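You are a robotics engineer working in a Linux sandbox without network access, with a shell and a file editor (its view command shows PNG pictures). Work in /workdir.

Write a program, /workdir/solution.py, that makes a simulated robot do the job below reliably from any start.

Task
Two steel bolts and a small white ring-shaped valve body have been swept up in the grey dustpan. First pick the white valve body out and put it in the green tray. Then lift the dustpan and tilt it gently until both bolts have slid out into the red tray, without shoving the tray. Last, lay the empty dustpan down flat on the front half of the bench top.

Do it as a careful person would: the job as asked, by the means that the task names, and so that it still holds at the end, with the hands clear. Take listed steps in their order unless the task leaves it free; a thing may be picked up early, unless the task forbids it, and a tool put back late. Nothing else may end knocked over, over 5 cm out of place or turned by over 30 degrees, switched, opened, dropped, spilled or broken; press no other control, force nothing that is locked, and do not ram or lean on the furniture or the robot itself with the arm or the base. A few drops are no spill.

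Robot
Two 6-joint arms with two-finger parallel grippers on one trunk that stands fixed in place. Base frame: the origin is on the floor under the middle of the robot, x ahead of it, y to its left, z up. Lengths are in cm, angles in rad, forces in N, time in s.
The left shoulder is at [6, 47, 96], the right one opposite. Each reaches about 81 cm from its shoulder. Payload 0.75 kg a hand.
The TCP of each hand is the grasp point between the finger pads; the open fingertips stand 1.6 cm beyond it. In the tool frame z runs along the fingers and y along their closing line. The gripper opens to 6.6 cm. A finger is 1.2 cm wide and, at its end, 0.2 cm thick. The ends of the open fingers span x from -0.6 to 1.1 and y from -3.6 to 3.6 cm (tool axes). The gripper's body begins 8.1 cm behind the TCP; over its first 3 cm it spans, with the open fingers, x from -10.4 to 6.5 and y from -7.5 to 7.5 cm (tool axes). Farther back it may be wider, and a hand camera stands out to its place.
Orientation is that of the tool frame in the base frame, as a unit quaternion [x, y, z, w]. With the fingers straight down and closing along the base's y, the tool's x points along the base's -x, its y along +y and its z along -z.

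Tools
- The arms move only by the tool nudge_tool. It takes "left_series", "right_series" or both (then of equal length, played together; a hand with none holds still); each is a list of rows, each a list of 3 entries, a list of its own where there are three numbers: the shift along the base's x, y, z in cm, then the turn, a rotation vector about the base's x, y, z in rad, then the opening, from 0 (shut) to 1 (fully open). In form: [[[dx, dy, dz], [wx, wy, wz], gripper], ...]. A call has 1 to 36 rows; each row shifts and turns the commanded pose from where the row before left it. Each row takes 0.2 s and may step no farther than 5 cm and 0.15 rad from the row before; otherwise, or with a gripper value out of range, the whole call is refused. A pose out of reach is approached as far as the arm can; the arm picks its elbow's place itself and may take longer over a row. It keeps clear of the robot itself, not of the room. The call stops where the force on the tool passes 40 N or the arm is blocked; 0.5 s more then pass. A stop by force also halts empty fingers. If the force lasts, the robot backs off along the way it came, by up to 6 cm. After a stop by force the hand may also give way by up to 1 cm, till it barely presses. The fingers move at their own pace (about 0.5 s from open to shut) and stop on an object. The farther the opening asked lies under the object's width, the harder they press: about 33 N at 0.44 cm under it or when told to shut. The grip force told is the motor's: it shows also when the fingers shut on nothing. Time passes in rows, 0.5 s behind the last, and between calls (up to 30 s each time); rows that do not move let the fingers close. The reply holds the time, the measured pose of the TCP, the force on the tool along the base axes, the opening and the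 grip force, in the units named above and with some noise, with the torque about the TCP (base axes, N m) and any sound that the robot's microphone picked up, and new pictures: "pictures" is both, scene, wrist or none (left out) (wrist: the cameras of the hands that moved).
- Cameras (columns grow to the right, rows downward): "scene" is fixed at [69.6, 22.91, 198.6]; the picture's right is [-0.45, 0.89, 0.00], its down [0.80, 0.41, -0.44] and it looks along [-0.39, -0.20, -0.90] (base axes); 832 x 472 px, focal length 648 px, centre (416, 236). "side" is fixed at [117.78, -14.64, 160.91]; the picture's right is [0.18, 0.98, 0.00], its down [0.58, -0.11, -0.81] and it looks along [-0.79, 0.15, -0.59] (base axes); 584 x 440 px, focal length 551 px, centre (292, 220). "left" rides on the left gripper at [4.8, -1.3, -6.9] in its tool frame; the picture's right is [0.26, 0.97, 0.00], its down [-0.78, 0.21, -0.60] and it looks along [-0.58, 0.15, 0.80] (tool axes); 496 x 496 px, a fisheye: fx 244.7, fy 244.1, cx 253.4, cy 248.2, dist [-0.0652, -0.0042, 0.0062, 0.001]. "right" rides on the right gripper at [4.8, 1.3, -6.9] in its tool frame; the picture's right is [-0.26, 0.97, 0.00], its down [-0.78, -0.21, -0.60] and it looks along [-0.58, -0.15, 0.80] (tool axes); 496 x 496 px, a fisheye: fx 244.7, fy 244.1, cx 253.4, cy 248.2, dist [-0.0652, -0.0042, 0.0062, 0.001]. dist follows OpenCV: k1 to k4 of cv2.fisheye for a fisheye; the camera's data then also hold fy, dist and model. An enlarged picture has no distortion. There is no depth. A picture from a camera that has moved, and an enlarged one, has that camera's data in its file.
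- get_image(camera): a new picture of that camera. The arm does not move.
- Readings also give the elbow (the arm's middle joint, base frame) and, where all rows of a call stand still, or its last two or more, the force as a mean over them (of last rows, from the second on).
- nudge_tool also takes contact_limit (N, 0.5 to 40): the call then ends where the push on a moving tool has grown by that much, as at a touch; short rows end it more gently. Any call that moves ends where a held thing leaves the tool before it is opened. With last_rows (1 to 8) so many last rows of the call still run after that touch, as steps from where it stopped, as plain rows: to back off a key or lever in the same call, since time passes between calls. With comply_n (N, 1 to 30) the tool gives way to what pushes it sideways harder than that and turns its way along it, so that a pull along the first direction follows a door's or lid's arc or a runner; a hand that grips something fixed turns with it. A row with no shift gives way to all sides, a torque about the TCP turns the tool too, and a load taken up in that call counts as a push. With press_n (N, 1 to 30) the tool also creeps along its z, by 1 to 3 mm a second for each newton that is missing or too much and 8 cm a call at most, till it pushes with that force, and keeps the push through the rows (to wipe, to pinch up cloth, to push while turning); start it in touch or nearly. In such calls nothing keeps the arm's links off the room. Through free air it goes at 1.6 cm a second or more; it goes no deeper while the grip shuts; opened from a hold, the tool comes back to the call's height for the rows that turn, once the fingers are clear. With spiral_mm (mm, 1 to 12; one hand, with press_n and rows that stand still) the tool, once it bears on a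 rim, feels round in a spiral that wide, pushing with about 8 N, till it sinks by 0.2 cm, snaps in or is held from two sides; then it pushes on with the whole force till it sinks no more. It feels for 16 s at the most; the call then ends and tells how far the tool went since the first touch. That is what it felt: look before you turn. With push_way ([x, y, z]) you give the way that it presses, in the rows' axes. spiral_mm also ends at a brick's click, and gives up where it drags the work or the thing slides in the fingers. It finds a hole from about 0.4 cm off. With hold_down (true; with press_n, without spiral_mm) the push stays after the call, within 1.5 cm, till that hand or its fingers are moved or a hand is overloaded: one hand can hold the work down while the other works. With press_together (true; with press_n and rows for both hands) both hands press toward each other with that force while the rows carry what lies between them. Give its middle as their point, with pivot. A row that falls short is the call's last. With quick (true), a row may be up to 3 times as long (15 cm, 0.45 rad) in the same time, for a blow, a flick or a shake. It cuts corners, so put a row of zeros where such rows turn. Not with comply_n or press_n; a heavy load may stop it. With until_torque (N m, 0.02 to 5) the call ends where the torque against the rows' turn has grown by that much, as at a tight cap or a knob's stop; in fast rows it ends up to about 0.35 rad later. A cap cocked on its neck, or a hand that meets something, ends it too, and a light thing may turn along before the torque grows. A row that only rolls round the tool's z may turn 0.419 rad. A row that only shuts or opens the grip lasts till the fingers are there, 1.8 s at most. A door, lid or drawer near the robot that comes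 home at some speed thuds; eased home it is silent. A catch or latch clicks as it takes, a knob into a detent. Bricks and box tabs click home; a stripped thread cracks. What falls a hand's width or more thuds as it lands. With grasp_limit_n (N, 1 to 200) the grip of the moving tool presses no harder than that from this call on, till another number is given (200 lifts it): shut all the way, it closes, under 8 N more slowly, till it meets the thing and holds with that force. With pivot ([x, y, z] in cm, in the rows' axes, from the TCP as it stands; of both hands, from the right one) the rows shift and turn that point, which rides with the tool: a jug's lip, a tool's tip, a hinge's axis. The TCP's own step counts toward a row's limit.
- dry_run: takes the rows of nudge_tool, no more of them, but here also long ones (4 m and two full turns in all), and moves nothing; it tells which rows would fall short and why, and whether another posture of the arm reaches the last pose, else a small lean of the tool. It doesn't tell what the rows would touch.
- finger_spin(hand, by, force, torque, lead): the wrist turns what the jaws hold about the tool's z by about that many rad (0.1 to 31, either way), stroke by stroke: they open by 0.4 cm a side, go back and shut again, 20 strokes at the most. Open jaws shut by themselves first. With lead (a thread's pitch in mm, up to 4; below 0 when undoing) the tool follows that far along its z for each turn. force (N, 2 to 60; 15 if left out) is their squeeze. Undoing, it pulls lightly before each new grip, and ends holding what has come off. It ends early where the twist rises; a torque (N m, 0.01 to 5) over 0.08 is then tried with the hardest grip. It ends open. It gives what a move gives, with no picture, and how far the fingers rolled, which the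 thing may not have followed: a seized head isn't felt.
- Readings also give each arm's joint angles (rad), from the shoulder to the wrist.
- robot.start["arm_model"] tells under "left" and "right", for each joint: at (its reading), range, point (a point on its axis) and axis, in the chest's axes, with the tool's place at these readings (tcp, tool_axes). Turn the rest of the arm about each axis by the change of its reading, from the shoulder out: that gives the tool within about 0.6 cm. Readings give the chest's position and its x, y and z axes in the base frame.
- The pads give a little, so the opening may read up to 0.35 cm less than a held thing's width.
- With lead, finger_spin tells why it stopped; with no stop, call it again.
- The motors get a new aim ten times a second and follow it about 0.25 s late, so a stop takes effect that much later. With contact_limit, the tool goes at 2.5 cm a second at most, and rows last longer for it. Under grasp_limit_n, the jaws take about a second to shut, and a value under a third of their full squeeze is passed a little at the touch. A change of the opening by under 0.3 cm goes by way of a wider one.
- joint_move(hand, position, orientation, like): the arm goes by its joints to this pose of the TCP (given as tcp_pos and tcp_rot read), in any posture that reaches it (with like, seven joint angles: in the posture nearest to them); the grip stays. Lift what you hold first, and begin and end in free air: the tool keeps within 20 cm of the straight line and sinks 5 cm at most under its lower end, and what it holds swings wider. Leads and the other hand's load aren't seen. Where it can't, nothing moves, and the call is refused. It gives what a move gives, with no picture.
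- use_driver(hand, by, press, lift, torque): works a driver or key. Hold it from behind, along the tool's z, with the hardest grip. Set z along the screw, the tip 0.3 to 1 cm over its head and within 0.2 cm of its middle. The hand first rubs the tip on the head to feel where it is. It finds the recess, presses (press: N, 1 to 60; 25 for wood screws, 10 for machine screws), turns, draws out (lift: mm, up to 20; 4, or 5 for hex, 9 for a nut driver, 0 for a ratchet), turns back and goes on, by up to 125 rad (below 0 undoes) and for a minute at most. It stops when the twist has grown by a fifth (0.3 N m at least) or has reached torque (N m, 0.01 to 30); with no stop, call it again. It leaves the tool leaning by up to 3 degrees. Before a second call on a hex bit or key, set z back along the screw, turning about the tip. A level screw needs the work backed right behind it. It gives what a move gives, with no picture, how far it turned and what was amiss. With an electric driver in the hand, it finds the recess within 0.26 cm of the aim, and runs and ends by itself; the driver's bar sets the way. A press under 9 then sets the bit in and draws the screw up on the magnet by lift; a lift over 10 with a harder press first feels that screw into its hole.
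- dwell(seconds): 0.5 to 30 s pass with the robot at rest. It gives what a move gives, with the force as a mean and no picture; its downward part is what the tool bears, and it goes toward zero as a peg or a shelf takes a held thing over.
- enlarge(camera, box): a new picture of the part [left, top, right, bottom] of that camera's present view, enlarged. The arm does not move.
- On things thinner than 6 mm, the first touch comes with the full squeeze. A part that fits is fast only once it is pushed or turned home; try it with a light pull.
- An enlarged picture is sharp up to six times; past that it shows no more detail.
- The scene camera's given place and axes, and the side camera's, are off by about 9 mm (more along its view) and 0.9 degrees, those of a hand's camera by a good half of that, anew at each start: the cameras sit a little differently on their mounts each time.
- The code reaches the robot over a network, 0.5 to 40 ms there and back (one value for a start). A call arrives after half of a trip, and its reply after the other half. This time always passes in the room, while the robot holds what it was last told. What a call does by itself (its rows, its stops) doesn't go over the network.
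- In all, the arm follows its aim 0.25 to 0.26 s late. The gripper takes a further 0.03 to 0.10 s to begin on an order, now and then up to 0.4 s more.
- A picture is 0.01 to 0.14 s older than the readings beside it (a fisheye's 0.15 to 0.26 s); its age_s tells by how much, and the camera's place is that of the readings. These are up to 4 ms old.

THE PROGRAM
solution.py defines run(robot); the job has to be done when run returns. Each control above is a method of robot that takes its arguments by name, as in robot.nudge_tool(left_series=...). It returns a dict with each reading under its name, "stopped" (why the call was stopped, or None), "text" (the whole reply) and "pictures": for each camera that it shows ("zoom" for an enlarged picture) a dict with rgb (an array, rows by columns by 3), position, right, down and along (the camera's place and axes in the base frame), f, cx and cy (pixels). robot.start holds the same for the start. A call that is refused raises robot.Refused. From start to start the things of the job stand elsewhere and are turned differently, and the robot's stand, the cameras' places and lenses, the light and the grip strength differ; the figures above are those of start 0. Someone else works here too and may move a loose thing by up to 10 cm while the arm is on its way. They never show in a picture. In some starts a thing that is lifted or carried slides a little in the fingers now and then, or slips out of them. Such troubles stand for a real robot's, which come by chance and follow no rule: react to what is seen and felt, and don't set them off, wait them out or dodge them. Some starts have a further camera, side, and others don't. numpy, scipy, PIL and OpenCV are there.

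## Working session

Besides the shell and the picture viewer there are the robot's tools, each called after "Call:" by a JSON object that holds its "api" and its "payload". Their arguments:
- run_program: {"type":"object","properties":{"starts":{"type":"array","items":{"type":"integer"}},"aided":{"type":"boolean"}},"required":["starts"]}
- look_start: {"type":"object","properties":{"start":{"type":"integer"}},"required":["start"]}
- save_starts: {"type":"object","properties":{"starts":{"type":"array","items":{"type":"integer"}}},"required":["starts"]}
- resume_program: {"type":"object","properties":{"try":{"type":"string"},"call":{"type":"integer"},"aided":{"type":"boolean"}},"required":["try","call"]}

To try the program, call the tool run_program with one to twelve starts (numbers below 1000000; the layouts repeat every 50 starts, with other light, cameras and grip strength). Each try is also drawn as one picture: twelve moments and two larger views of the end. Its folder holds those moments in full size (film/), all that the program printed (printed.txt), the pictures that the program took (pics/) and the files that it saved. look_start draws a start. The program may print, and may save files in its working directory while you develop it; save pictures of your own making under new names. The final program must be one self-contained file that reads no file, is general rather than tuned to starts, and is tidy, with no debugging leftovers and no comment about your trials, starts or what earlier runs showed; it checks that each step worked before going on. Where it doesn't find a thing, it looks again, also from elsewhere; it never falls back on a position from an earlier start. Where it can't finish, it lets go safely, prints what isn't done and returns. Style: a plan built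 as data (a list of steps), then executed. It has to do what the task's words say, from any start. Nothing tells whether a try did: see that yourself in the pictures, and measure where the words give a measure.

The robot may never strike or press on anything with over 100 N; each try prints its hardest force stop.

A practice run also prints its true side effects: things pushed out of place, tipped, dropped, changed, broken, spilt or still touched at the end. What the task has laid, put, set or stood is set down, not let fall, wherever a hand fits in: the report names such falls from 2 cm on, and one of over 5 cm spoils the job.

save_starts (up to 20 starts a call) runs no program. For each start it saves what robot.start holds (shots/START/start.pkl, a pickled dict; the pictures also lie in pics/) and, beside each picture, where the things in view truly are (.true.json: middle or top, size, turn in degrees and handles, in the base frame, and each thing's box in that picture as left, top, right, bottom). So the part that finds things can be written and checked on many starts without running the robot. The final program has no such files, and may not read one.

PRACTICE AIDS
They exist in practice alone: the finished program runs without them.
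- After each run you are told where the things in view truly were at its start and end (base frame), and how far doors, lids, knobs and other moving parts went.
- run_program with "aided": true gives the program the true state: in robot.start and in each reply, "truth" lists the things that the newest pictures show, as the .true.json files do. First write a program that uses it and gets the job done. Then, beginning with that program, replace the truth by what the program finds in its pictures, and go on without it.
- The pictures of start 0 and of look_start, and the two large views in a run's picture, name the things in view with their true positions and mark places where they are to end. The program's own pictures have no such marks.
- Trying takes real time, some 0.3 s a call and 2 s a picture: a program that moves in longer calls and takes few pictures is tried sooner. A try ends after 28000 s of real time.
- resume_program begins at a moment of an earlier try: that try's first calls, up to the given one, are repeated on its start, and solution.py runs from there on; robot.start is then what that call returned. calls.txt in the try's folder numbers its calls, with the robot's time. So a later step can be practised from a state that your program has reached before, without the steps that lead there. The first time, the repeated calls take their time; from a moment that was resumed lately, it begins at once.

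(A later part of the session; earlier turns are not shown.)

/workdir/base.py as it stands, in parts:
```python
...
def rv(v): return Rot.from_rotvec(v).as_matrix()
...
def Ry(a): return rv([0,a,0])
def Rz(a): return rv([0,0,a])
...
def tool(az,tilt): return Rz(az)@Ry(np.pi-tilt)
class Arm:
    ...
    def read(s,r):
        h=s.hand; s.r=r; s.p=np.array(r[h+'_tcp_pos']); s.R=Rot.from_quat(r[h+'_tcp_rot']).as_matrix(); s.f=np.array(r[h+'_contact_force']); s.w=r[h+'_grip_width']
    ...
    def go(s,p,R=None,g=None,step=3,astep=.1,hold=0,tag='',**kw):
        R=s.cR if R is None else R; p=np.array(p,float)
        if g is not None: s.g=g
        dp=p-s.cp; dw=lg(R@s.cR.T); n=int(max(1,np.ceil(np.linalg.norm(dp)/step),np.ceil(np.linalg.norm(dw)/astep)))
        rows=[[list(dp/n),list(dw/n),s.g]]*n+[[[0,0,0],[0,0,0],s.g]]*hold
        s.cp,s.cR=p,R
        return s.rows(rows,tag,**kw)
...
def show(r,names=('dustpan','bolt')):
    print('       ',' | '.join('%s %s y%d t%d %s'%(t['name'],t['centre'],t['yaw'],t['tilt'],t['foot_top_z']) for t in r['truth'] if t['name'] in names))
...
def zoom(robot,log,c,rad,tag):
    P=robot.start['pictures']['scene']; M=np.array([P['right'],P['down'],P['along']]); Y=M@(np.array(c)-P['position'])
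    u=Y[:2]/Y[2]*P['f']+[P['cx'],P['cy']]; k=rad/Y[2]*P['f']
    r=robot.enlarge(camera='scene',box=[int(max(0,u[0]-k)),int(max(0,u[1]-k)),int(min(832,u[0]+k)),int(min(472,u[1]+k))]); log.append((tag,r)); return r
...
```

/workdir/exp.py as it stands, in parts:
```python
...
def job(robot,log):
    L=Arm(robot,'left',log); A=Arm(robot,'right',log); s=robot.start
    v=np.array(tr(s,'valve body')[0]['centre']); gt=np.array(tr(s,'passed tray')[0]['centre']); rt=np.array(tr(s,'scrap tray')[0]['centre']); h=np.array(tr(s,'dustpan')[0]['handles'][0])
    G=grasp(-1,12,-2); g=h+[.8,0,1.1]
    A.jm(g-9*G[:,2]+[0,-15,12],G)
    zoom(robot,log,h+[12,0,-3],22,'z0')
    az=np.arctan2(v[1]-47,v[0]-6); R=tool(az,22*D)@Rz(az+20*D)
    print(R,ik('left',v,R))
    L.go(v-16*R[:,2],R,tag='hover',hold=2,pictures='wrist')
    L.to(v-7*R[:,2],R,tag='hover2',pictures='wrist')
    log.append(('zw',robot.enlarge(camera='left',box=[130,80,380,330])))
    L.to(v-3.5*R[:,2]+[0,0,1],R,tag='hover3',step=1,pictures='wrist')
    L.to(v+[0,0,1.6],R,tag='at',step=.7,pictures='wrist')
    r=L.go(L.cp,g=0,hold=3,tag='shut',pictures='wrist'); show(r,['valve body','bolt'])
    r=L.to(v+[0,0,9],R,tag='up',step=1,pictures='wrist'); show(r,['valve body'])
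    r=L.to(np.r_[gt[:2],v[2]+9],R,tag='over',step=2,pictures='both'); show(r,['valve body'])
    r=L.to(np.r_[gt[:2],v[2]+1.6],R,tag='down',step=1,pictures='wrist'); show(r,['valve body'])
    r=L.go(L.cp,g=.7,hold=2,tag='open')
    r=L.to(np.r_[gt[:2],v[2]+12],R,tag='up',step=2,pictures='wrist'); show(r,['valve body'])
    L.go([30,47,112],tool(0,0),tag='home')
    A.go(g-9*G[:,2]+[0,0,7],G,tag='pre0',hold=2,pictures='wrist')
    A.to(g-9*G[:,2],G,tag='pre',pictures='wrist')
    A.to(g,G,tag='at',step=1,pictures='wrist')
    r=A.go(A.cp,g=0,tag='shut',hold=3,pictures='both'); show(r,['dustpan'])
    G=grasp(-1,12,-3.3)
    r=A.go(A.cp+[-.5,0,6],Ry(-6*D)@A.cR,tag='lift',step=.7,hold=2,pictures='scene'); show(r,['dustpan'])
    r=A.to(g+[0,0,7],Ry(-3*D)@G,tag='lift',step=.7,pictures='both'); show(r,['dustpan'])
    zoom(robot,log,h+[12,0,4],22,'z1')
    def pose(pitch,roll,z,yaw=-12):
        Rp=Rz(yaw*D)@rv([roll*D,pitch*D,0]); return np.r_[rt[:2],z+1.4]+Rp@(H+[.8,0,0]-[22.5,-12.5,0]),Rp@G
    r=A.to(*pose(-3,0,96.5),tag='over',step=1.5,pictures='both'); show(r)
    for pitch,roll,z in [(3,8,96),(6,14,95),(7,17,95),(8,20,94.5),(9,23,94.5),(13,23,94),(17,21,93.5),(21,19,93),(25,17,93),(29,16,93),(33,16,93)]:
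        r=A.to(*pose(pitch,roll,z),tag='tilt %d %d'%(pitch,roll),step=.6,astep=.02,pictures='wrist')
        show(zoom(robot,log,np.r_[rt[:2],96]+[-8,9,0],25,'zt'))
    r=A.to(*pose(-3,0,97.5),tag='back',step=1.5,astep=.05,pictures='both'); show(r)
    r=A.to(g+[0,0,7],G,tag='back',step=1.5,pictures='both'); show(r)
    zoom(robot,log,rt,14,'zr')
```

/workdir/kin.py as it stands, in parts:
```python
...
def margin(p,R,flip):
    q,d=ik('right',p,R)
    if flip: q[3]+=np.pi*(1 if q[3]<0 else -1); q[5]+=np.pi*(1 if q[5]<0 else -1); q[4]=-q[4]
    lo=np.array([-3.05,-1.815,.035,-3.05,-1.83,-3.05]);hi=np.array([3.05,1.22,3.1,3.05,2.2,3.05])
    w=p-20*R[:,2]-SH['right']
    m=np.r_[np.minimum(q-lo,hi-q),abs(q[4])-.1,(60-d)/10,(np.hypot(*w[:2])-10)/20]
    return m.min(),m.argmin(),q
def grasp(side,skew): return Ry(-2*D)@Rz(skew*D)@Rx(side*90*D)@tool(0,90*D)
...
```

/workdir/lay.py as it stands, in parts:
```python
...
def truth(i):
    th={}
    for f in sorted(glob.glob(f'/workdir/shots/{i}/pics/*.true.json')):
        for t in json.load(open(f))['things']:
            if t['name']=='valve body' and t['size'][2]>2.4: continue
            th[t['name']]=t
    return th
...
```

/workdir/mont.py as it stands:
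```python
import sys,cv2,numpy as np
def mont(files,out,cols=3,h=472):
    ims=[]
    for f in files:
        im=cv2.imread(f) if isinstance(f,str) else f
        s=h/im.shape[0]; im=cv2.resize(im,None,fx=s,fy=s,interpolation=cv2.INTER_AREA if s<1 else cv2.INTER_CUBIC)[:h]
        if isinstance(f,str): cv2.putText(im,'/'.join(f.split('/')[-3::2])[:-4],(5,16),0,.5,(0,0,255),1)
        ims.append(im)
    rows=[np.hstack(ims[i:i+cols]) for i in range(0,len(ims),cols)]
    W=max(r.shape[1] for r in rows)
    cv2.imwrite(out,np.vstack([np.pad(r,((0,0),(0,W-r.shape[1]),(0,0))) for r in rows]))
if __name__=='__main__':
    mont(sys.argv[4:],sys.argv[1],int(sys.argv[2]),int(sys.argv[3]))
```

```bash
cd /workdir; R=$(ls -d runs/* | tail -1); grep -v "^$" $R/printed.txt | sed 's/ T \[[^]]*\]//; s/  \[\]$//' | cut -c1-175
```

```text
   2.7 jm p [ 24.23 -17.78 104.97] err [ 0.13  0.09 -0.72] [-1.05  0.56 -0.71] [ 1.63 -0.07  2.43 -1.7   1.49  0.79] [1.625, -0.044, 0.0, 2.423, -1.689, 1.489, 0.791] None
[[-0.89  0.36  0.27]
 [ 0.3   0.92 -0.26]
 [-0.34 -0.15 -0.93]] (array([-0.76,  0.6 ,  1.29, -0.  ,  0.87, -0.42]), np.float64(51.71300177869722))
   6.4 hover p [ 43.06  11.29 103.94] err [-0.31  0.14 -0.39] [0.82 0.63 0.11] F [-10.7  12.2  -5. ] w 6.6 0.1
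   7.8 hover2 p [45.82  8.74 96.36] err [-0.3   0.07 -0.03] [ 0.2  -0.01  0.36] F [ 0.8 -1.6  6.8] w 6.6 0.0
   9.2 hover3 p [46.72  7.95 93.94] err [-0.34  0.11  0.17] [-0.04 -0.54 -0.05] F [-11.   11.6   2.8] w 6.57 0.1
  10.9 at p [47.72  6.72 92.51] err [-0.32 -0.17  1.58] [-0.93 -1.56 -0.61] F [-11.7   8.5  13.8] w 6.53 0.0
  12.6 shut p [47.75  6.86 91.23] err [-0.29 -0.03  0.3 ] [-0.26 -0.42  0.08] F [-8.2  7.5  3.2] w 2.64 32.9
        valve body [47.6, 6.4, 89.5] y-90 t1 [88.4, 90.7] | bolt [47.8, 2.0, 89.5] y-92 t6 [88.3, 90.7] | bolt [47.8, -4.1, 89.2] y-90 t0 [88.4, 90.1]
  15.0 up p [47.67  7.19 95.45] err [-0.32  0.16 -2.75] [2.03 1.86 0.25] F [-0.2 -0.5 -7.9] w 2.64 33.1
        valve body [47.5, 6.8, 93.8] y-90 t3 [92.5, 95.0]
  17.7 over p [ 42.73  24.48 100.03] err [-0.19 -0.06 -1.22] [ 1.07  1.36 -0.04] F [12.7 -7.6  1.8] w 2.64 32.7
        valve body [42.7, 24.2, 98.3] y-90 t1 [97.2, 99.5]
  20.2 down p [42.59 24.86 92.57] err [-0.2   0.1   0.25] [-0.18 -0.06 -0.37] F [ 1.6 -1.2  6. ] w 2.64 32.8
        valve body [42.6, 24.5, 90.9] y-91 t2 [89.7, 92.1]
  22.0 open p [42.59 24.85 92.56] err [-0.2   0.09  0.24] [-0.2  -0.04 -0.26] F [-1.6 -0.9 -1.3] w 4.65 0.0
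  23.7 up p [42.53 24.76 99.83] err [-0.27  0.15 -1.43] [0.83 1.3  0.06] F [ 1.7 -0.3 -7.1] w 4.65 0.0
        valve body [42.5, 24.5, 89.4] y-91 t0 [88.3, 90.6]
  26.3 home p [ 29.85  46.66 111.28] err [-0.15 -0.34 -0.72] [ 0.    0.8  -0.34] F [ 2.  -0.6 -7.2] w 4.65 0.0
  28.4 pre0 p [ 23.82  -3.33 100.09] err [-0.28 -0.46 -0.6 ] [-1.07  0.16 -0.07] F [ -1.3 -14.8   3. ] w 6.6 0.0
  29.8 pre p [23.94 -2.64 93.81] err [-0.44 -0.23 -0.49] [-1.59  0.49  0.09] F [ -0.5 -13.4   5.8] w 6.6 0.0
  32.5 at p [33.19 -1.15 93.73] err [-0.15 -0.38 -0.76] [-0.93  0.61 -0.19] F [ -3.9 -13.5   5. ] w 6.6 0.1
  34.2 shut p [33.23 -1.11 93.46] err [-0.11 -0.34 -1.03] [-1.33  0.62 -0.13] F [ -2.3 -13.6   5.5] w 2.18 33.1
        dustpan [44.1, -1.1, 91.2] y0 t0 [88.0, 94.4]
  37.0 lift p [33.03 -0.9  97.39] err [ 0.19 -0.13 -3.1 ] [-3.09  2.11 -0.44] F [  3.   10.  -12.7] w 2.24 32.4
        dustpan [44.0, -0.9, 95.4] y0 t3 [91.3, 99.6]
  39.0 lift p [ 32.92  -1.02 100.85] err [ 0.21 -0.15 -3.25] [-3.52  1.15 -0.76] F [  0.1   1.2 -13.1] w 2.24 33.2
        dustpan [44.0, -0.9, 99.1] y0 t3 [94.9, 103.2]
  41.7 over p [ 23.26 -10.38 102.63] err [ 0.1   0.24 -1.91] [-2.51  0.9  -0.31] F [  1.4  15.4 -10.2] w 2.24 33.0
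        dustpan [34.6, -12.4, 100.7] y-12 t2 [96.8, 104.6] | bolt [38.9, -10.2, 98.9] y-105 t3 [98.0, 99.9] | bolt [37.7, -16.1, 98.9] y-102 t3 [98.0, 99.9]
  44.3 tilt 3 8 p [ 23.5  -12.03 105.84] err [-0.12 -0.01 -1.55] [-2.36  0.5  -0.33] F [-1.6 11.9 -8.5] w 2.24 33.1
        dustpan [34.6, -13.9, 102.8] y-12 t9 [96.8, 108.8] | bolt [38.8, -11.4, 101.0] y-106 t8 [99.7, 102.3] | bolt [37.5, -17.3, 100.2] y-103 t8 [98.9, 101.5]
  46.3 tilt 6 14 p [ 23.99 -12.66 107.17] err [-0.11  0.19 -1.49] [-1.73  0.63 -0.51] F [-2.  11.  -7.8] w 2.21 33.4
        dustpan [33.8, -17.7, 103.1] y-32 t17 [94.3, 111.9] | bolt [40.3, -25.4, 98.7] y-139 t16 [97.1, 100.2] | bolt [35.6, -28.7, 97.8] y-137 t16 [96.2, 99.4]
  47.7 tilt 7 17 p [ 24.08 -13.29 108.27] err [-0.09  0.37 -1.36] [-1.59  0.92 -0.34] F [-2.6 15.6 -5.4] w 2.21 32.5
        dustpan [33.9, -18.1, 103.9] y-32 t19 [94.2, 113.6] | bolt [40.4, -25.5, 99.1] y-140 t19 [97.4, 100.7] | bolt [35.7, -28.9, 98.1] y-137 t19 [96.4, 99.7]
  49.0 tilt 8 20 p [ 24.14 -14.2  108.67] err [-0.09  0.29 -1.31] [-1.72  0.92 -0.29] F [-0.5 15.2 -6.7] w 2.21 33.0
        dustpan [33.8, -19.1, 104.0] y-32 t22 [93.4, 114.6] | bolt [40.1, -26.4, 98.9] y-142 t22 [97.1, 100.6] | bolt [35.4, -29.5, 97.7] y-139 t22 [95.9, 99.5]
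  50.4 tilt 9 23 p [ 24.16 -14.69 109.5 ] err [-0.17  0.43 -1.39] [-1.44  0.98 -0.31] F [-1.7 13.9 -6.2] w 2.21 32.5
        dustpan [33.4, -20.0, 104.5] y-37 t25 [92.8, 116.1] | bolt [39.0, -27.5, 98.8] y-147 t25 [96.9, 100.6] | bolt [34.0, -30.2, 97.5] y-144 t25 [95.6, 99.4]
  52.0 tilt 13 23 p [ 25.   -15.63 110.89] err [-0.18  0.18 -1.4 ] [-1.55  0.57 -0.38] F [-1.1  6.9 -7.9] w 2.18 33.3
        dustpan [34.0, -20.8, 105.3] y-37 t26 [93.2, 117.3] | bolt [48.8, -34.0, 88.9] y36 t171 [87.5, 90.2] | bolt [47.9, -40.9, 88.7] y8 t60 [87.3, 90.2]
  53.8 tilt 17 21 p [ 25.76 -15.65 111.57] err [-0.38  0.03 -1.7 ] [-2.16  0.54 -0.37] F [ -2.3  -0.5 -10.2] w 2.18 33.2
        dustpan [34.4, -20.6, 105.4] y-37 t26 [93.3, 117.4] | bolt [48.8, -34.0, 88.8] y37 t172 [87.6, 90.1] | bolt [47.9, -40.9, 88.7] y8 t60 [87.3, 90.2]
  55.4 tilt 21 19 p [ 27.16 -15.47 112.73] err [-0.24  0.13 -1.74] [-2.14  0.79 -0.43] F [ -2.2  -1.2 -11.1] w 2.18 33.3
        dustpan [35.4, -20.2, 105.9] y-37 t28 [93.6, 118.3] | bolt [48.8, -34.0, 88.8] y37 t172 [87.6, 90.1] | bolt [47.9, -40.9, 88.7] y8 t60 [87.3, 90.2]
  57.0 tilt 25 17 p [ 28.24 -15.55 113.95] err [-0.17  0.2  -1.89] [-2.1   1.09 -0.33] F [ -2.    0.2 -10.8] w 2.18 32.6
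        dustpan [36.1, -20.0, 106.7] y-37 t29 [94.3, 119.0] | bolt [48.8, -34.0, 88.8] y37 t172 [87.6, 90.1] | bolt [47.9, -40.9, 88.7] y8 t60 [87.3, 90.2]
  58.5 tilt 29 16 p [ 29.43 -15.81 115.43] err [-0.16  0.27 -1.97] [-2.08  1.25 -0.46] F [ -2.3   0.9 -10.9] w 2.18 33.1
        dustpan [36.9, -20.0, 107.7] y-37 t32 [95.1, 120.3] | bolt [48.8, -34.0, 88.8] y37 t172 [87.6, 90.1] | bolt [47.9, -40.9, 88.7] y8 t60 [87.3, 90.2]
  60.1 tilt 33 16 p [ 30.8  -16.3  117.06] err [-0.13  0.38 -1.9 ] [-2.4   1.38 -0.52] F [ -2.6   0.8 -10.1] w 2.18 33.2
        dustpan [37.9, -20.1, 109.0] y-36 t35 [96.0, 121.9] | bolt [48.8, -34.0, 88.8] y37 t172 [87.6, 90.1] | bolt [47.9, -40.9, 88.7] y8 t60 [87.3, 90.2]
  63.7 back p [ 23.45 -11.43 103.9 ] err [-0.04 -0.28 -0.29] [ 0.38  0.95 -0.31] F [1.4 2.5 2.7] w 2.15 33.4
        dustpan [33.4, -18.1, 102.5] y-38 t6 [97.2, 107.8] | bolt [48.8, -34.0, 88.8] y37 t172 [87.6, 90.1] | bolt [47.9, -40.9, 88.7] y8 t60 [87.3, 90.2]
  66.5 back p [ 32.86  -1.44 100.28] err [-0.08 -0.72 -1.01] [-0.58  1.15 -0.38] F [ -4.2 -14.9  -0.8] w 2.15 32.8
        dustpan [43.8, -6.3, 98.5] y-27 t3 [94.3, 102.7] | bolt [48.8, -34.0, 88.8] y37 t172 [87.6, 90.1] | bolt [47.9, -40.9, 88.7] y8 t60 [87.3, 90.2]
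```

```bash
cd /workdir; cat > kin2.py <<'E'
exec(open('kin.py').read().split('for side,skew')[0])
def land(yaw,tyaw):
    a=(yaw-tyaw)*D   # lip direction in tray axes; tray inner half sizes 6.35 (x), 8.3 (y)
    return min(6.35-5.9*abs(np.sin(a))-.9*abs(np.cos(a)),8.3-5.9*abs(np.cos(a))-.9*abs(np.sin(a)))
for side,skew in [(-1,12),(-1,22),(-1,35)]:
    G=grasp(side,skew); s='';lm=[]
    for i in range(40):
        th=truth(i); c=np.r_[th['scrap tray']['centre'][:2],94.]; ok=[]
        for yaw in range(-100,31,5):
            ms=[]
            for tilt,up in((-5,2),(15,0),(35,0)):
                Rp=Rz(yaw*D)@Ry(tilt*D)
                ms.append(margin(c+[0,0,up+1.4]+Rp@(H-[23.5,0,0]),Rp@G,0)[0])
            if min(ms)>.12: ok.append(yaw)
        lm.append(max([land(y,th['scrap tray']['yaw']) for y in ok] or [-9]))
        s+=' %d:[%s]'%(i,'%d,%d'%(min(ok),max(ok)) if ok else '')
    print(side,skew,s,'\n',np.sort(lm)[::3])
E
python3 kin2.py;  R=$(ls -d runs/* | tail -1); cd $R/pics; python3 ../../../mont.py /workdir/pics/a.png 4 440 $(ls *_left.png | sed -n '2p;3p;4p;6p;8p') $(ls *_zoom.png | sed -n '2p') $(ls *_right.png | sed -n '2p;3p'); grep -n "nudge\|enlarge" ../calls.txt | sed -n 17,21p
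```

```text
-1 12  0:[-45,0] 1:[-55,30] 2:[-35,10] 3:[-40,-15] 4:[-50,30] 5:[-45,-15] 6:[-60,20] 7:[-65,25] 8:[-40,-5] 9:[-40,-5] 10:[-45,-5] 11:[-50,30] 12:[-45,5] 13:[-65,20] 14:[-30,-5] 15:[-55,-15] 16:[-45,-10] 17:[-55,20] 18:[-45,-20] 19:[-60,20] 20:[-50,30] 21:[-35,30] 22:[-70,-35] 23:[] 24:[-45,-15] 25:[-60,30] 26:[-55,30] 27:[-50,30] 28:[-50,30] 29:[-45,-15] 30:[-55,25] 31:[-55,30] 32:[-50,30] 33:[-35,0] 34:[-60,30] 35:[-45,-15] 36:[-60,30] 37:[-60,20] 38:[-45,-10] 39:[-45,5] 
 [-9.    0.79  1.1   2.01  2.38  2.46  2.54  2.57  2.6   2.6   2.62  2.7   2.7   2.7 ]
-1 22  0:[-55,30] 1:[-60,30] 2:[-45,5] 3:[-55,-20] 4:[-55,30] 5:[-60,-20] 6:[-75,20] 7:[-70,25] 8:[-55,-15] 9:[-55,-10] 10:[-60,30] 11:[-60,30] 12:[-50,30] 13:[-80,15] 14:[-45,-10] 15:[-70,-20] 16:[-60,-15] 17:[-70,-25] 18:[-60,-25] 19:[-75,15] 20:[-60,30] 21:[-45,30] 22:[-85,-40] 23:[-65,-55] 24:[-60,-20] 25:[-65,30] 26:[-60,30] 27:[-65,25] 28:[-60,30] 29:[-60,-20] 30:[-70,20] 31:[-60,30] 32:[-65,30] 33:[-50,-5] 34:[-65,25] 35:[-60,-20] 36:[-70,25] 37:[-75,-25] 38:[-60,-15] 39:[-50,30] 
 [0.62 1.25 1.87 2.01 2.39 2.45 2.54 2.6  2.62 2.63 2.67 2.7  2.7  2.7 ]
-1 35  0:[-65,30] 1:[-70,30] 2:[-50,0] 3:[-80,-25] 4:[-65,30] 5:[-80,-25] 6:[-85,15] 7:[-75,20] 8:[-75,-20] 9:[-75,-20] 10:[-70,30] 11:[-70,30] 12:[-60,30] 13:[-85,10] 14:[-70,-15] 15:[-85,-30] 16:[-75,-20] 17:[-85,-30] 18:[-85,-30] 19:[-85,15] 20:[-65,30] 21:[-50,30] 22:[-100,-45] 23:[-95,-50] 24:[-80,-25] 25:[-75,25] 26:[-70,30] 27:[-75,20] 28:[-65,30] 29:[-80,-25] 30:[-80,15] 31:[-70,30] 32:[-70,30] 33:[-70,-15] 34:[-75,25] 35:[-85,-25] 36:[-75,20] 37:[-85,-30] 38:[-80,-25] 39:[-60,30] 
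 [0.72 1.54 2.01 2.39 2.6  2.6  2.62 2.62 2.63 2.7  2.7  2.7  2.7  2.7 ]
18:18 34.2 s nudge_tool
19:19 37.0 s nudge_tool
20:20 39.0 s nudge_tool
21:21 39.0 s enlarge
22:22 41.7 s nudge_tool
```

View /workdir/pics/a.png

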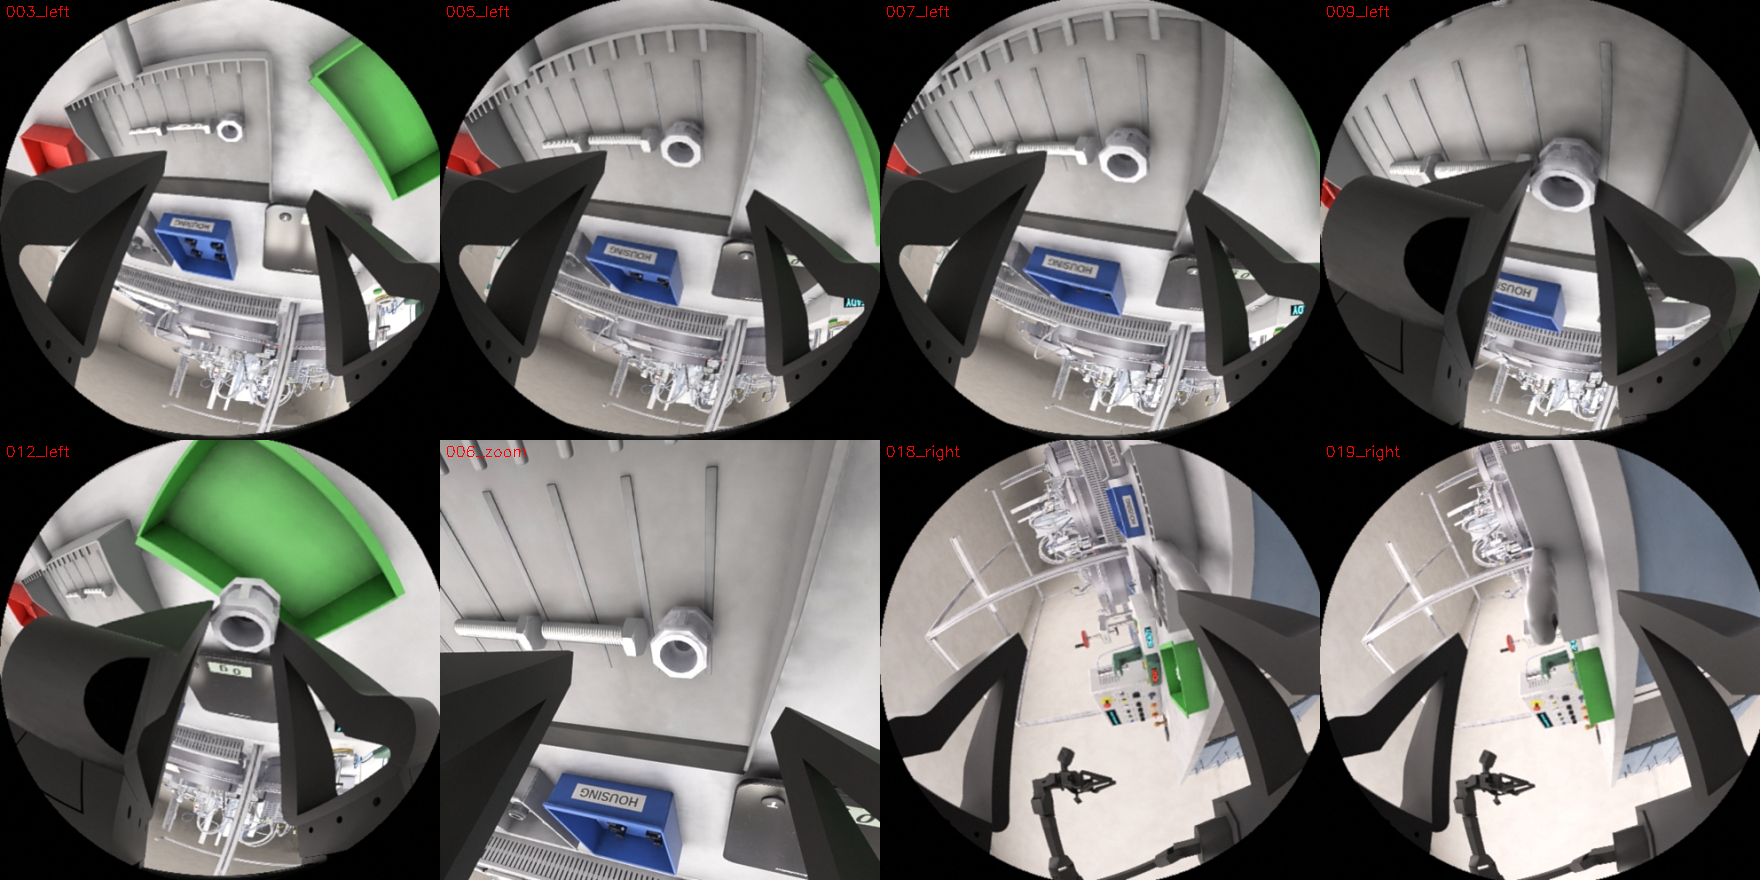

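```bash
cd /workdir; python3 - <<'E'
s=open('exp.py').read()
s=s.replace("R=tool(az,22*D)@Rz(az+20*D)","R=tool(az,22*D)@Rz(az+80*D)")
s=s.replace("grasp(-1,12,","grasp(-1,30,")
a=s.index("    def pose(");b=s.index("    r=A.to(*pose(-3,0,97.5)")
s=s[:a]+'''    def pose(pitch,roll,z,yaw=-30):
        Rp=Rz(yaw*D)@rv([roll*D,pitch*D,0]); return np.r_[rt[:2],z+1.4]+Rp@(H+[.8,0,0]-[24,0,0]),Rp@G
    r=A.to(*pose(-3,0,96.5),tag='over',step=1.5,pictures='both'); show(r)
    for pitch,roll,z in [(3,0,96),(8,0,95),(12,0,94.5),(14,0,94),(16,0,94),(18,0,94),(20,0,94),(22,0,94),(24,0,94),(27,0,94),(30,0,94)]:
        r=A.to(*pose(pitch,roll,z),tag='tilt %d %d'%(pitch,roll),step=.6,astep=.015,pictures='wrist')
        show(zoom(robot,log,np.r_[rt[:2],96]+[-8,4,0],25,'zt'))
'''+s[b:]
s=s.replace("A.go(g-9*G[:,2]+[0,0,7],G,tag='pre0',hold=2,pictures='wrist')","A.go(g-9*G[:,2]+[0,0,4],G,tag='pre0',hold=2,pictures='wrist')")
open('exp.py','w').write(s)
E
cat base.py exp.py > solution.py
cat > pr.sh <<'E'
R=${1:-$(ls -d /workdir/runs/* | tail -1)}; grep -v "^$" $R/printed.txt | sed 's/ T \[[^]]*\]//; s/  \[\]$//' | cut -c1-${2:-175}
E
```

```text
(no output)
```

Call:
{"api": "run_program", "payload": {"starts": [6], "aided": true}}

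```text
start 6: the program ran to its end; ended at 70 s after 47 calls; force stops 0; side effects: bolt on the floor; bolt on the floor; scrap tray was pushed out of place; dustpan is still touched; dustpan doesn't lie flat; picture: runs/009_start6/film.png
truly, at the start (base frame, cm): valve body middle [47.7, 2.0, 89.5], turned -90.0 degrees; passed tray middle [42.2, 30.6, 90.0], turned 133.0 degrees; dustpan middle [43.9, -6.0, 91.2], turned 0.0 degrees; scrap tray middle [49.8, -41.8, 90.2], turned 166.0 degrees; bolt middle [47.7, -3.0, 89.2], turned -90.0 degrees; bolt middle [47.7, -9.0, 89.2], turned -90.0 degrees; bench top top [55.0, 10.0, 88.0], turned -90.0 degrees
truly, at the end (base frame, cm): valve body middle [42.1, 30.4, 89.4], turned -77.0 degrees; passed tray middle [42.2, 30.6, 90.0], turned 133.0 degrees; dustpan middle [40.4, -16.7, 95.5], turned -39.0 degrees; scrap tray middle [46.6, -56.0, 90.2], turned -152.0 degrees; bolt middle [-1.9, -76.8, 0.6], turned -156.0 degrees; bolt middle [-12.7, -43.7, 0.7], turned 102.0 degrees; bench top top [55.0, 10.0, 88.0], turned -90.0 degrees; kitchen scale tare button middle [61.4, 8.5, 89.9], slid to -0.0 (shut 0.0, open 0.2); connector housing middle [69.8, -4.0, 89.1], turned -99.0 degrees; connector housing middle [69.8, -9.8, 89.1], turned -87.0 degrees; kitchen scale middle [70.0, 14.0, 88.9], turned -90.0 degrees
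truly, parts that move: kitchen scale tare button slides from 0 (shut) to 2 (open) mm: -0 at the start, -0 to -0 on the way, -0 at the end; seal test button slides from 0 (shut) to 4 (open) mm: -0 at the start, -0 to -0 on the way, -0 at the end; sealing pad slides from 0 (shut) to 4 (open) mm: -0 at the start, -0 to -0 on the way, -0 at the end; pressure plate slides from 0 (shut) to 52 (open) mm: 0 at the start, 0 to 0 on the way, 0 at the end; right press button slides from 0 (shut) to 4 (open) mm: -0 at the start, -0 to -0 on the way, -0 at the end; sealing screw turns from 0 (shut) to 1980 (open) degrees: 0 at the start, 0 to 0 on the way, 0 at the end
```

```bash
cd /workdir; bash pr.sh | grep -v " tilt \|hover\|home" | tail -n +5; R=$(ls -d runs/* | tail -1); cd $R/pics; python3 ../../../mont.py /workdir/pics/a.png 3 360 $(ls *_zoom.png | sed -n '1p;6p;8p;9p;10p;15p') $(ls *_right.png | sed -n '2p;3p;10p')
```

```text
  11.3 at p [47.69  1.97 90.98] err [-0.2   0.47 -0.83] [ 0.8   1.19 -0.17] F [-16.4  18.4  -1.1] w 6.59 0.1
  13.0 shut p [47.77  1.81 91.05] err [-0.12  0.31 -0.76] [ 0.4   0.9  -0.16] F [-10.7  12.6   0.2] w 2.54 32.6
        valve body [48.1, 2.0, 89.7] y-87 t9 [88.3, 91.1] | bolt [47.7, -3.0, 89.2] y-90 t0 [88.4, 90.1] | bolt [47.7, -9.0, 89.2] y-90 t0 [88.4, 90.1]
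  15.4 up p [47.72  1.84 96.91] err [-0.1   0.15 -2.35] [ 1.35  1.67 -0.25] F [-9.5 11.5 -8.8] w 2.54 32.9
        valve body [48.0, 2.0, 95.5] y-88 t8 [94.2, 96.9]
  19.1 over p [42.44 30.32 99.98] err [ 0.14 -0.13 -0.87] [ 0.45  1.56 -0.19] F [14.1 -6.9  0.4] w 2.54 32.9
        valve body [42.8, 30.3, 98.7] y-87 t10 [97.3, 100.1]
  21.7 down p [42.04 30.78 92.26] err [-0.02  0.05  0.29] [-0.43  0.21 -0.07] F [ 4.2 -0.6  7.1] w 2.54 32.7
        valve body [42.5, 30.9, 90.9] y-87 t12 [89.5, 92.4]
  23.9 open p [42.06 30.88 92.23] err [-0.    0.15  0.26] [ 0.02  0.14 -0.25] F [-2.   1.6 -1.3] w 4.62 0.1
  25.6 up p [41.99 30.54 99.7 ] err [-0.21  0.09 -1.54] [ 0.49  2.07 -0.07] F [-1.   1.1 -9.4] w 4.62 0.2
        valve body [42.1, 30.4, 89.4] y-77 t0 [88.3, 90.6]
  31.3 pre0 p [ 25.16 -10.79  97.24] err [ 0.05 -0.29 -0.49] [-1.14  0.51 -0.22] F [-1.  -9.1  7.6] w 6.59 0.1
  32.4 pre p [ 25.11 -10.56  93.8 ] err [ 0.05 -0.35 -0.42] [-1.16  0.36 -0.07] F [ 0.2 -7.3  8.1] w 6.59 0.1
  35.1 at p [32.75 -5.97 93.97] err [-0.1  -0.32 -0.45] [-0.74  0.34  0.1 ] F [ -4.6 -10.5   5.7] w 6.59 0.1
  36.7 shut p [32.78 -5.92 93.68] err [-0.07 -0.27 -0.74] [-0.35  0.86  0.16] F [-3.5 -8.4  4.4] w 1.7 33.2
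        dustpan [44.0, -6.0, 91.4] y0 t1 [88.0, 94.8]
  39.4 lift p [32.41 -5.67 97.76] err [ 0.06 -0.02 -2.66] [-1.86  2.12 -0.14] F [  3.3   6.2 -13.9] w 1.32 33.2
        dustpan [43.0, -10.8, 94.2] y-18 t9 [88.0, 100.3]
  41.2 lift p [ 32.84  -6.02 101.18] err [-0.   -0.04 -2.48] [-1.53  2.16 -0.2 ] F [ -0.1   3.5 -14.6] w 0.59 34.5
        dustpan [41.3, -14.6, 95.7] y-32 t12 [88.6, 102.8]
  45.2 over p [ 23.62 -26.3  103.02] err [ 0.12  0.28 -0.67] [0.64 0.59 0.19] F [  1.   11.4 -11.2] w 0.59 32.9
        dustpan [27.0, -38.1, 96.9] y-59 t17 [87.6, 106.3] | bolt [28.2, -45.9, 92.6] y-149 t17 [91.0, 94.2] | bolt [22.8, -47.7, 91.8] y-156 t17 [90.3, 93.3]
        dustpan [26.5, -39.1, 97.2] y-61 t19 [87.8, 106.7] | bolt [27.1, -46.7, 92.6] y-150 t19 [91.2, 94.0] | bolt [21.6, -48.5, 92.4] y-157 t19 [91.0, 93.7]
        dustpan [26.5, -38.9, 98.3] y-63 t22 [88.6, 108.1] | bolt [2.8, -76.3, 2.0] y145 t122 [-0.1, 4.0] | bolt [10.4, -59.3, 10.1] y145 t105 [7.0, 13.2]
        dustpan [26.7, -38.9, 99.3] y-64 t25 [89.1, 109.6] | bolt [-1.9, -76.8, 0.6] y-156 t120 [-1.1, 2.2] | bolt [-12.7, -43.7, 0.7] y102 t60 [-0.7, 2.2]
        dustpan [26.9, -39.2, 99.7] y-64 t26 [89.2, 110.3] | bolt [-1.9, -76.8, 0.6] y-156 t120 [-1.1, 2.2] | bolt [-12.7, -43.7, 0.7] y102 t60 [-0.7, 2.2]
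        dustpan [27.1, -39.2, 100.5] y-65 t28 [89.3, 111.7] | bolt [-1.9, -76.8, 0.6] y-156 t120 [-1.1, 2.2] | bolt [-12.7, -43.7, 0.7] y102 t60 [-0.7, 2.2]
        dustpan [27.3, -39.5, 101.4] y-66 t29 [89.8, 112.9] | bolt [-1.9, -76.8, 0.6] y-156 t120 [-1.1, 2.2] | bolt [-12.7, -43.7, 0.7] y102 t60 [-0.7, 2.2]
        dustpan [27.4, -39.8, 102.2] y-66 t31 [90.1, 114.2] | bolt [-1.9, -76.8, 0.6] y-156 t120 [-1.1, 2.2] | bolt [-12.7, -43.7, 0.7] y102 t60 [-0.7, 2.2]
        dustpan [27.9, -39.9, 102.8] y-66 t32 [90.8, 114.7] | bolt [-1.9, -76.8, 0.6] y-156 t120 [-1.1, 2.2] | bolt [-12.7, -43.7, 0.7] y102 t60 [-0.7, 2.2]
        dustpan [28.0, -40.2, 103.4] y-67 t34 [90.8, 116.0] | bolt [-1.9, -76.8, 0.6] y-156 t120 [-1.1, 2.2] | bolt [-12.7, -43.7, 0.7] y102 t60 [-0.7, 2.2]
        dustpan [28.4, -40.5, 104.5] y-69 t36 [91.2, 117.8] | bolt [-1.9, -76.8, 0.6] y-156 t120 [-1.1, 2.2] | bolt [-12.7, -43.7, 0.7] y102 t60 [-0.7, 2.2]
        dustpan [28.8, -40.9, 105.5] y-71 t39 [91.2, 119.8] | bolt [-1.9, -76.8, 0.6] y-156 t120 [-1.1, 2.2] | bolt [-12.7, -43.7, 0.7] y102 t60 [-0.7, 2.2]
  66.1 back p [ 23.68 -26.91 103.11] err [ 0.13 -0.09 -0.2 ] [ 1.27  0.79 -0.34] F [2.  0.4 3.3] w 0.53 33.3
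        dustpan [27.3, -38.6, 96.8] y-58 t20 [86.5, 107.1] | bolt [-1.9, -76.8, 0.6] y-156 t120 [-1.1, 2.2] | bolt [-12.7, -43.7, 0.7] y102 t60 [-0.7, 2.2]
  70.1 back p [ 32.81  -6.25 100.48] err [ 0.04 -0.34 -0.72] [-0.28  0.96 -0.24] F [ -5.8 -11.2   2.3] w 0.42 33.2
        dustpan [40.4, -16.7, 95.5] y-39 t12 [88.0, 103.0] | bolt [-1.9, -76.8, 0.6] y-156 t120 [-1.1, 2.2] | bolt [-12.7, -43.7, 0.7] y102 t60 [-0.7, 2.2]
```

View /workdir/pics/a.png

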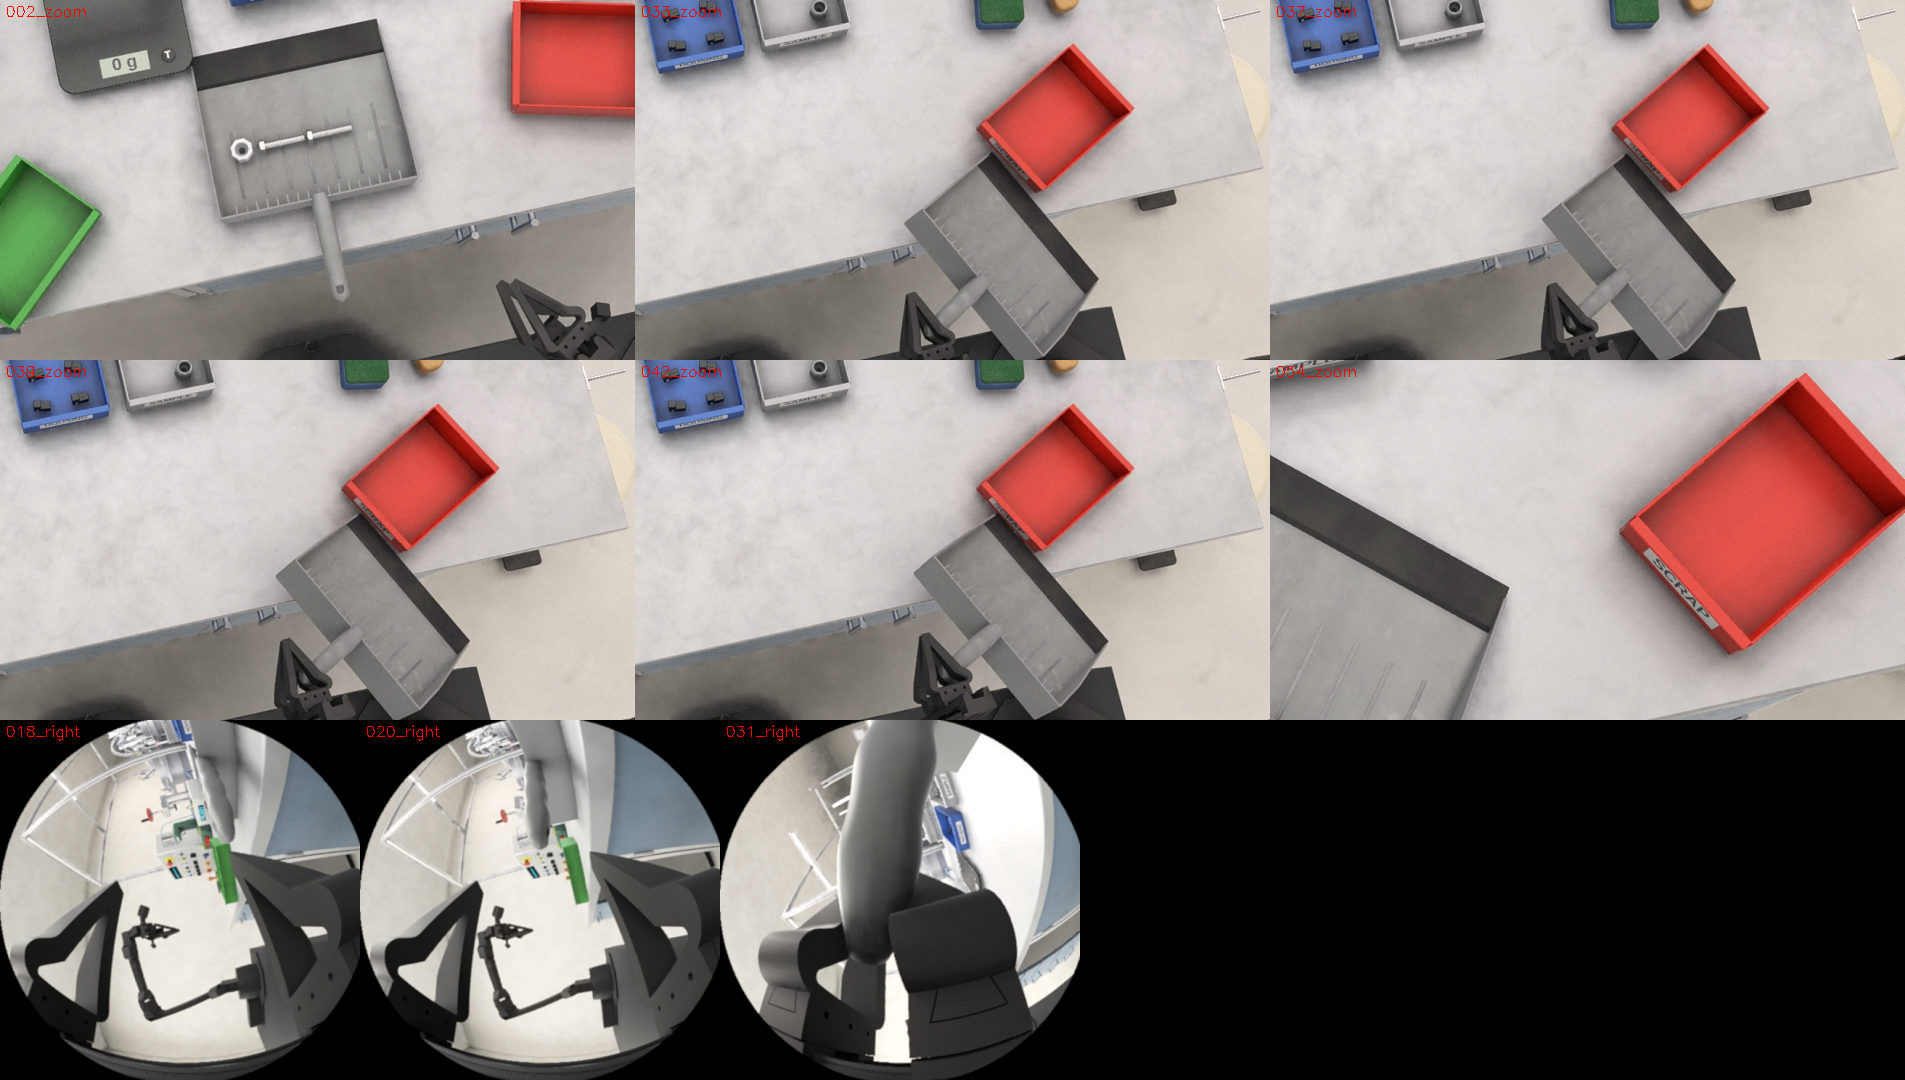

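Call:
{"api": "run_program", "payload": {"starts": [0], "aided": true}}

```text
start 0: the program ran to its end; ended at 68 s after 47 calls; force stops 0; side effects: dustpan is still touched; picture: runs/010_start0/film.png
truly, at the start (base frame, cm): valve body middle [47.7, 7.0, 89.5], turned -90.0 degrees; passed tray middle [42.6, 24.7, 90.0], turned -133.0 degrees; dustpan middle [43.9, -1.0, 91.2], turned 0.0 degrees; scrap tray middle [49.0, -29.0, 90.2], turned -21.0 degrees; bolt middle [47.7, 2.0, 89.2], turned -90.0 degrees; bolt middle [47.7, -4.0, 89.2], turned -90.0 degrees; bench top top [55.0, 15.0, 88.0], turned -90.0 degrees
truly, at the end (base frame, cm): valve body middle [43.3, 24.3, 89.4], turned -63.0 degrees; passed tray middle [42.6, 24.7, 90.0], turned -133.0 degrees; dustpan middle [44.6, 0.8, 98.5], turned 6.0 degrees; scrap tray middle [49.3, -29.1, 90.2], turned -21.0 degrees; bolt middle [55.3, -24.9, 91.0], turned -38.0 degrees; bolt middle [51.7, -32.2, 89.2], turned 91.0 degrees; bench top top [55.0, 15.0, 88.0], turned -90.0 degrees; kitchen scale tare button middle [61.0, 14.0, 89.9], slid to -0.0 (shut 0.0, open 0.2); connector housing middle [69.8, -4.8, 89.1], turned -87.0 degrees; connector housing middle [69.8, 1.0, 89.1], turned -99.0 degrees; housing tray middle [75.0, -2.0, 90.2], turned -90.0 degrees; connector housing middle [74.8, 1.0, 89.1], turned -82.0 degrees; connector housing middle [74.8, -4.8, 89.1], turned -105.0 degrees; valve body middle [70.5, -21.0, 89.5], turned -73.0 degrees; kitchen scale middle [69.8, 19.3, 88.9], turned -92.0 degrees
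truly, parts that move: kitchen scale tare button slides from 0 (shut) to 2 (open) mm: -0 at the start, -0 to -0 on the way, -0 at the end; seal test button slides from 0 (shut) to 4 (open) mm: -0 at the start, -0 to -0 on the way, -0 at the end; sealing pad slides from 0 (shut) to 4 (open) mm: -0 at the start, -0 to -0 on the way, -0 at the end; pressure plate slides from 0 (shut) to 52 (open) mm: 0 at the start, 0 to 0 on the way, 0 at the end
```

```bash
cd /workdir; bash pr.sh | grep -v " tilt \|hover\|home" | tail -n +19; R=$(ls -d runs/* | tail -1); cd $R/pics; python3 ../../../mont.py /workdir/pics/a.png 3 340 $(ls *_zoom.png | sed -n '6p;9p;14p') $(ls *_right.png | sed -n '3p;5p;10p')
```

```text
  33.5 at p [32.87 -1.07 93.82] err [-0.21 -0.28 -0.64] [-0.9   0.54 -0.29] F [ -5.5 -13.    4.8] w 6.6 0.1
  35.3 shut p [32.89 -1.07 93.42] err [-0.19 -0.28 -1.04] [-1.1   0.84 -0.29] F [ -3.5 -10.5   2.1] w 2.21 33.3
        dustpan [44.1, -1.0, 91.2] y0 t0 [88.0, 94.5]
  38.0 lift p [32.7  -0.85 97.35] err [ 0.12 -0.06 -3.11] [-2.74  2.35 -0.24] F [  4.3  12.5 -12.9] w 2.24 32.8
        dustpan [43.9, -0.7, 95.5] y1 t4 [91.0, 100.0]
  40.0 lift p [ 32.66  -1.01 100.85] err [-0.12 -0.07 -3.26] [-3.08  1.75 -0.22] F [ -1.4  -1.3 -15. ] w 2.24 33.0
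        dustpan [43.9, -0.8, 99.2] y1 t4 [94.7, 103.7]
  43.0 over p [ 22.87 -13.48 102.95] err [ 0.05  0.27 -1.52] [-1.73  0.82 -0.26] F [  1.5  14.6 -10.9] w 2.15 33.5
        dustpan [34.4, -17.5, 102.1] y-22 t8 [96.3, 107.9] | bolt [40.5, -16.1, 100.9] y-120 t9 [99.8, 101.9] | bolt [37.7, -21.7, 100.9] y-116 t9 [99.9, 101.9]
        dustpan [34.3, -18.3, 101.6] y-23 t1 [98.1, 105.1] | bolt [40.3, -16.8, 99.7] y-120 t1 [98.7, 100.6] | bolt [37.4, -22.4, 99.7] y-116 t1 [98.8, 100.6]
        dustpan [34.7, -18.0, 101.7] y-22 t5 [97.1, 106.3] | bolt [40.5, -16.5, 99.4] y-119 t4 [98.4, 100.3] | bolt [37.7, -22.1, 99.4] y-116 t4 [98.5, 100.4]
        dustpan [35.2, -17.9, 102.5] y-22 t9 [96.4, 108.6] | bolt [40.8, -16.2, 99.9] y-119 t9 [98.9, 100.9] | bolt [38.0, -21.8, 99.9] y-116 t9 [98.8, 100.9]
        dustpan [35.3, -18.2, 102.8] y-22 t11 [96.2, 109.5] | bolt [40.8, -16.4, 100.1] y-119 t11 [99.0, 101.1] | bolt [38.1, -22.1, 100.0] y-116 t11 [99.0, 101.1]
        dustpan [35.6, -18.4, 103.1] y-22 t13 [95.8, 110.4] | bolt [41.1, -16.6, 100.2] y-119 t13 [99.1, 101.3] | bolt [38.3, -22.2, 100.1] y-116 t13 [99.0, 101.2]
        dustpan [35.9, -18.4, 104.0] y-21 t15 [96.2, 111.9] | bolt [41.3, -16.5, 101.0] y-119 t14 [99.9, 102.1] | bolt [38.5, -22.2, 100.9] y-115 t14 [99.8, 102.1]
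        dustpan [36.1, -18.6, 104.5] y-21 t17 [95.9, 113.1] | bolt [41.3, -16.6, 101.4] y-119 t17 [100.2, 102.5] | bolt [38.6, -22.2, 101.2] y-115 t17 [100.0, 102.4]
        dustpan [36.5, -18.5, 105.1] y-21 t19 [95.9, 114.3] | bolt [43.0, -17.5, 101.3] y-122 t19 [100.1, 102.5] | bolt [40.7, -23.6, 100.9] y-113 t19 [99.7, 102.2]
        dustpan [36.7, -18.7, 105.7] y-21 t22 [95.8, 115.5] | bolt [55.3, -24.9, 91.0] y-38 t68 [88.0, 94.0] | bolt [51.7, -32.2, 89.2] y91 t0 [88.3, 90.0]
        dustpan [37.2, -19.0, 106.5] y-21 t25 [95.7, 117.3] | bolt [55.3, -24.9, 91.0] y-38 t68 [88.0, 94.0] | bolt [51.7, -32.2, 89.2] y91 t0 [88.3, 90.0]
        dustpan [37.8, -19.2, 107.4] y-21 t27 [95.9, 118.9] | bolt [55.3, -24.9, 91.0] y-38 t68 [88.0, 94.0] | bolt [51.7, -32.2, 89.2] y91 t0 [88.3, 90.0]
  64.5 back p [ 22.97 -14.41 103.69] err [ 0.02 -0.11 -0.27] [ 0.04  1.18 -0.57] F [1.7 2.9 3.8] w 2.15 32.5
        dustpan [34.4, -18.2, 102.1] y-22 t4 [97.5, 106.6] | bolt [55.3, -24.9, 91.0] y-38 t68 [88.0, 94.0] | bolt [51.7, -32.2, 89.2] y91 t0 [88.3, 90.0]
  67.7 back p [ 32.7   -1.18 100.28] err [-0.18 -0.29 -0.99] [-1.21  1.25 -0.63] F [ -6.4 -14.2   1.3] w 2.15 33.5
        dustpan [44.6, 0.7, 98.5] y6 t3 [94.5, 102.5] | bolt [55.3, -24.9, 91.0] y-38 t68 [88.0, 94.0] | bolt [51.7, -32.2, 89.2] y91 t0 [88.3, 90.0]
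```

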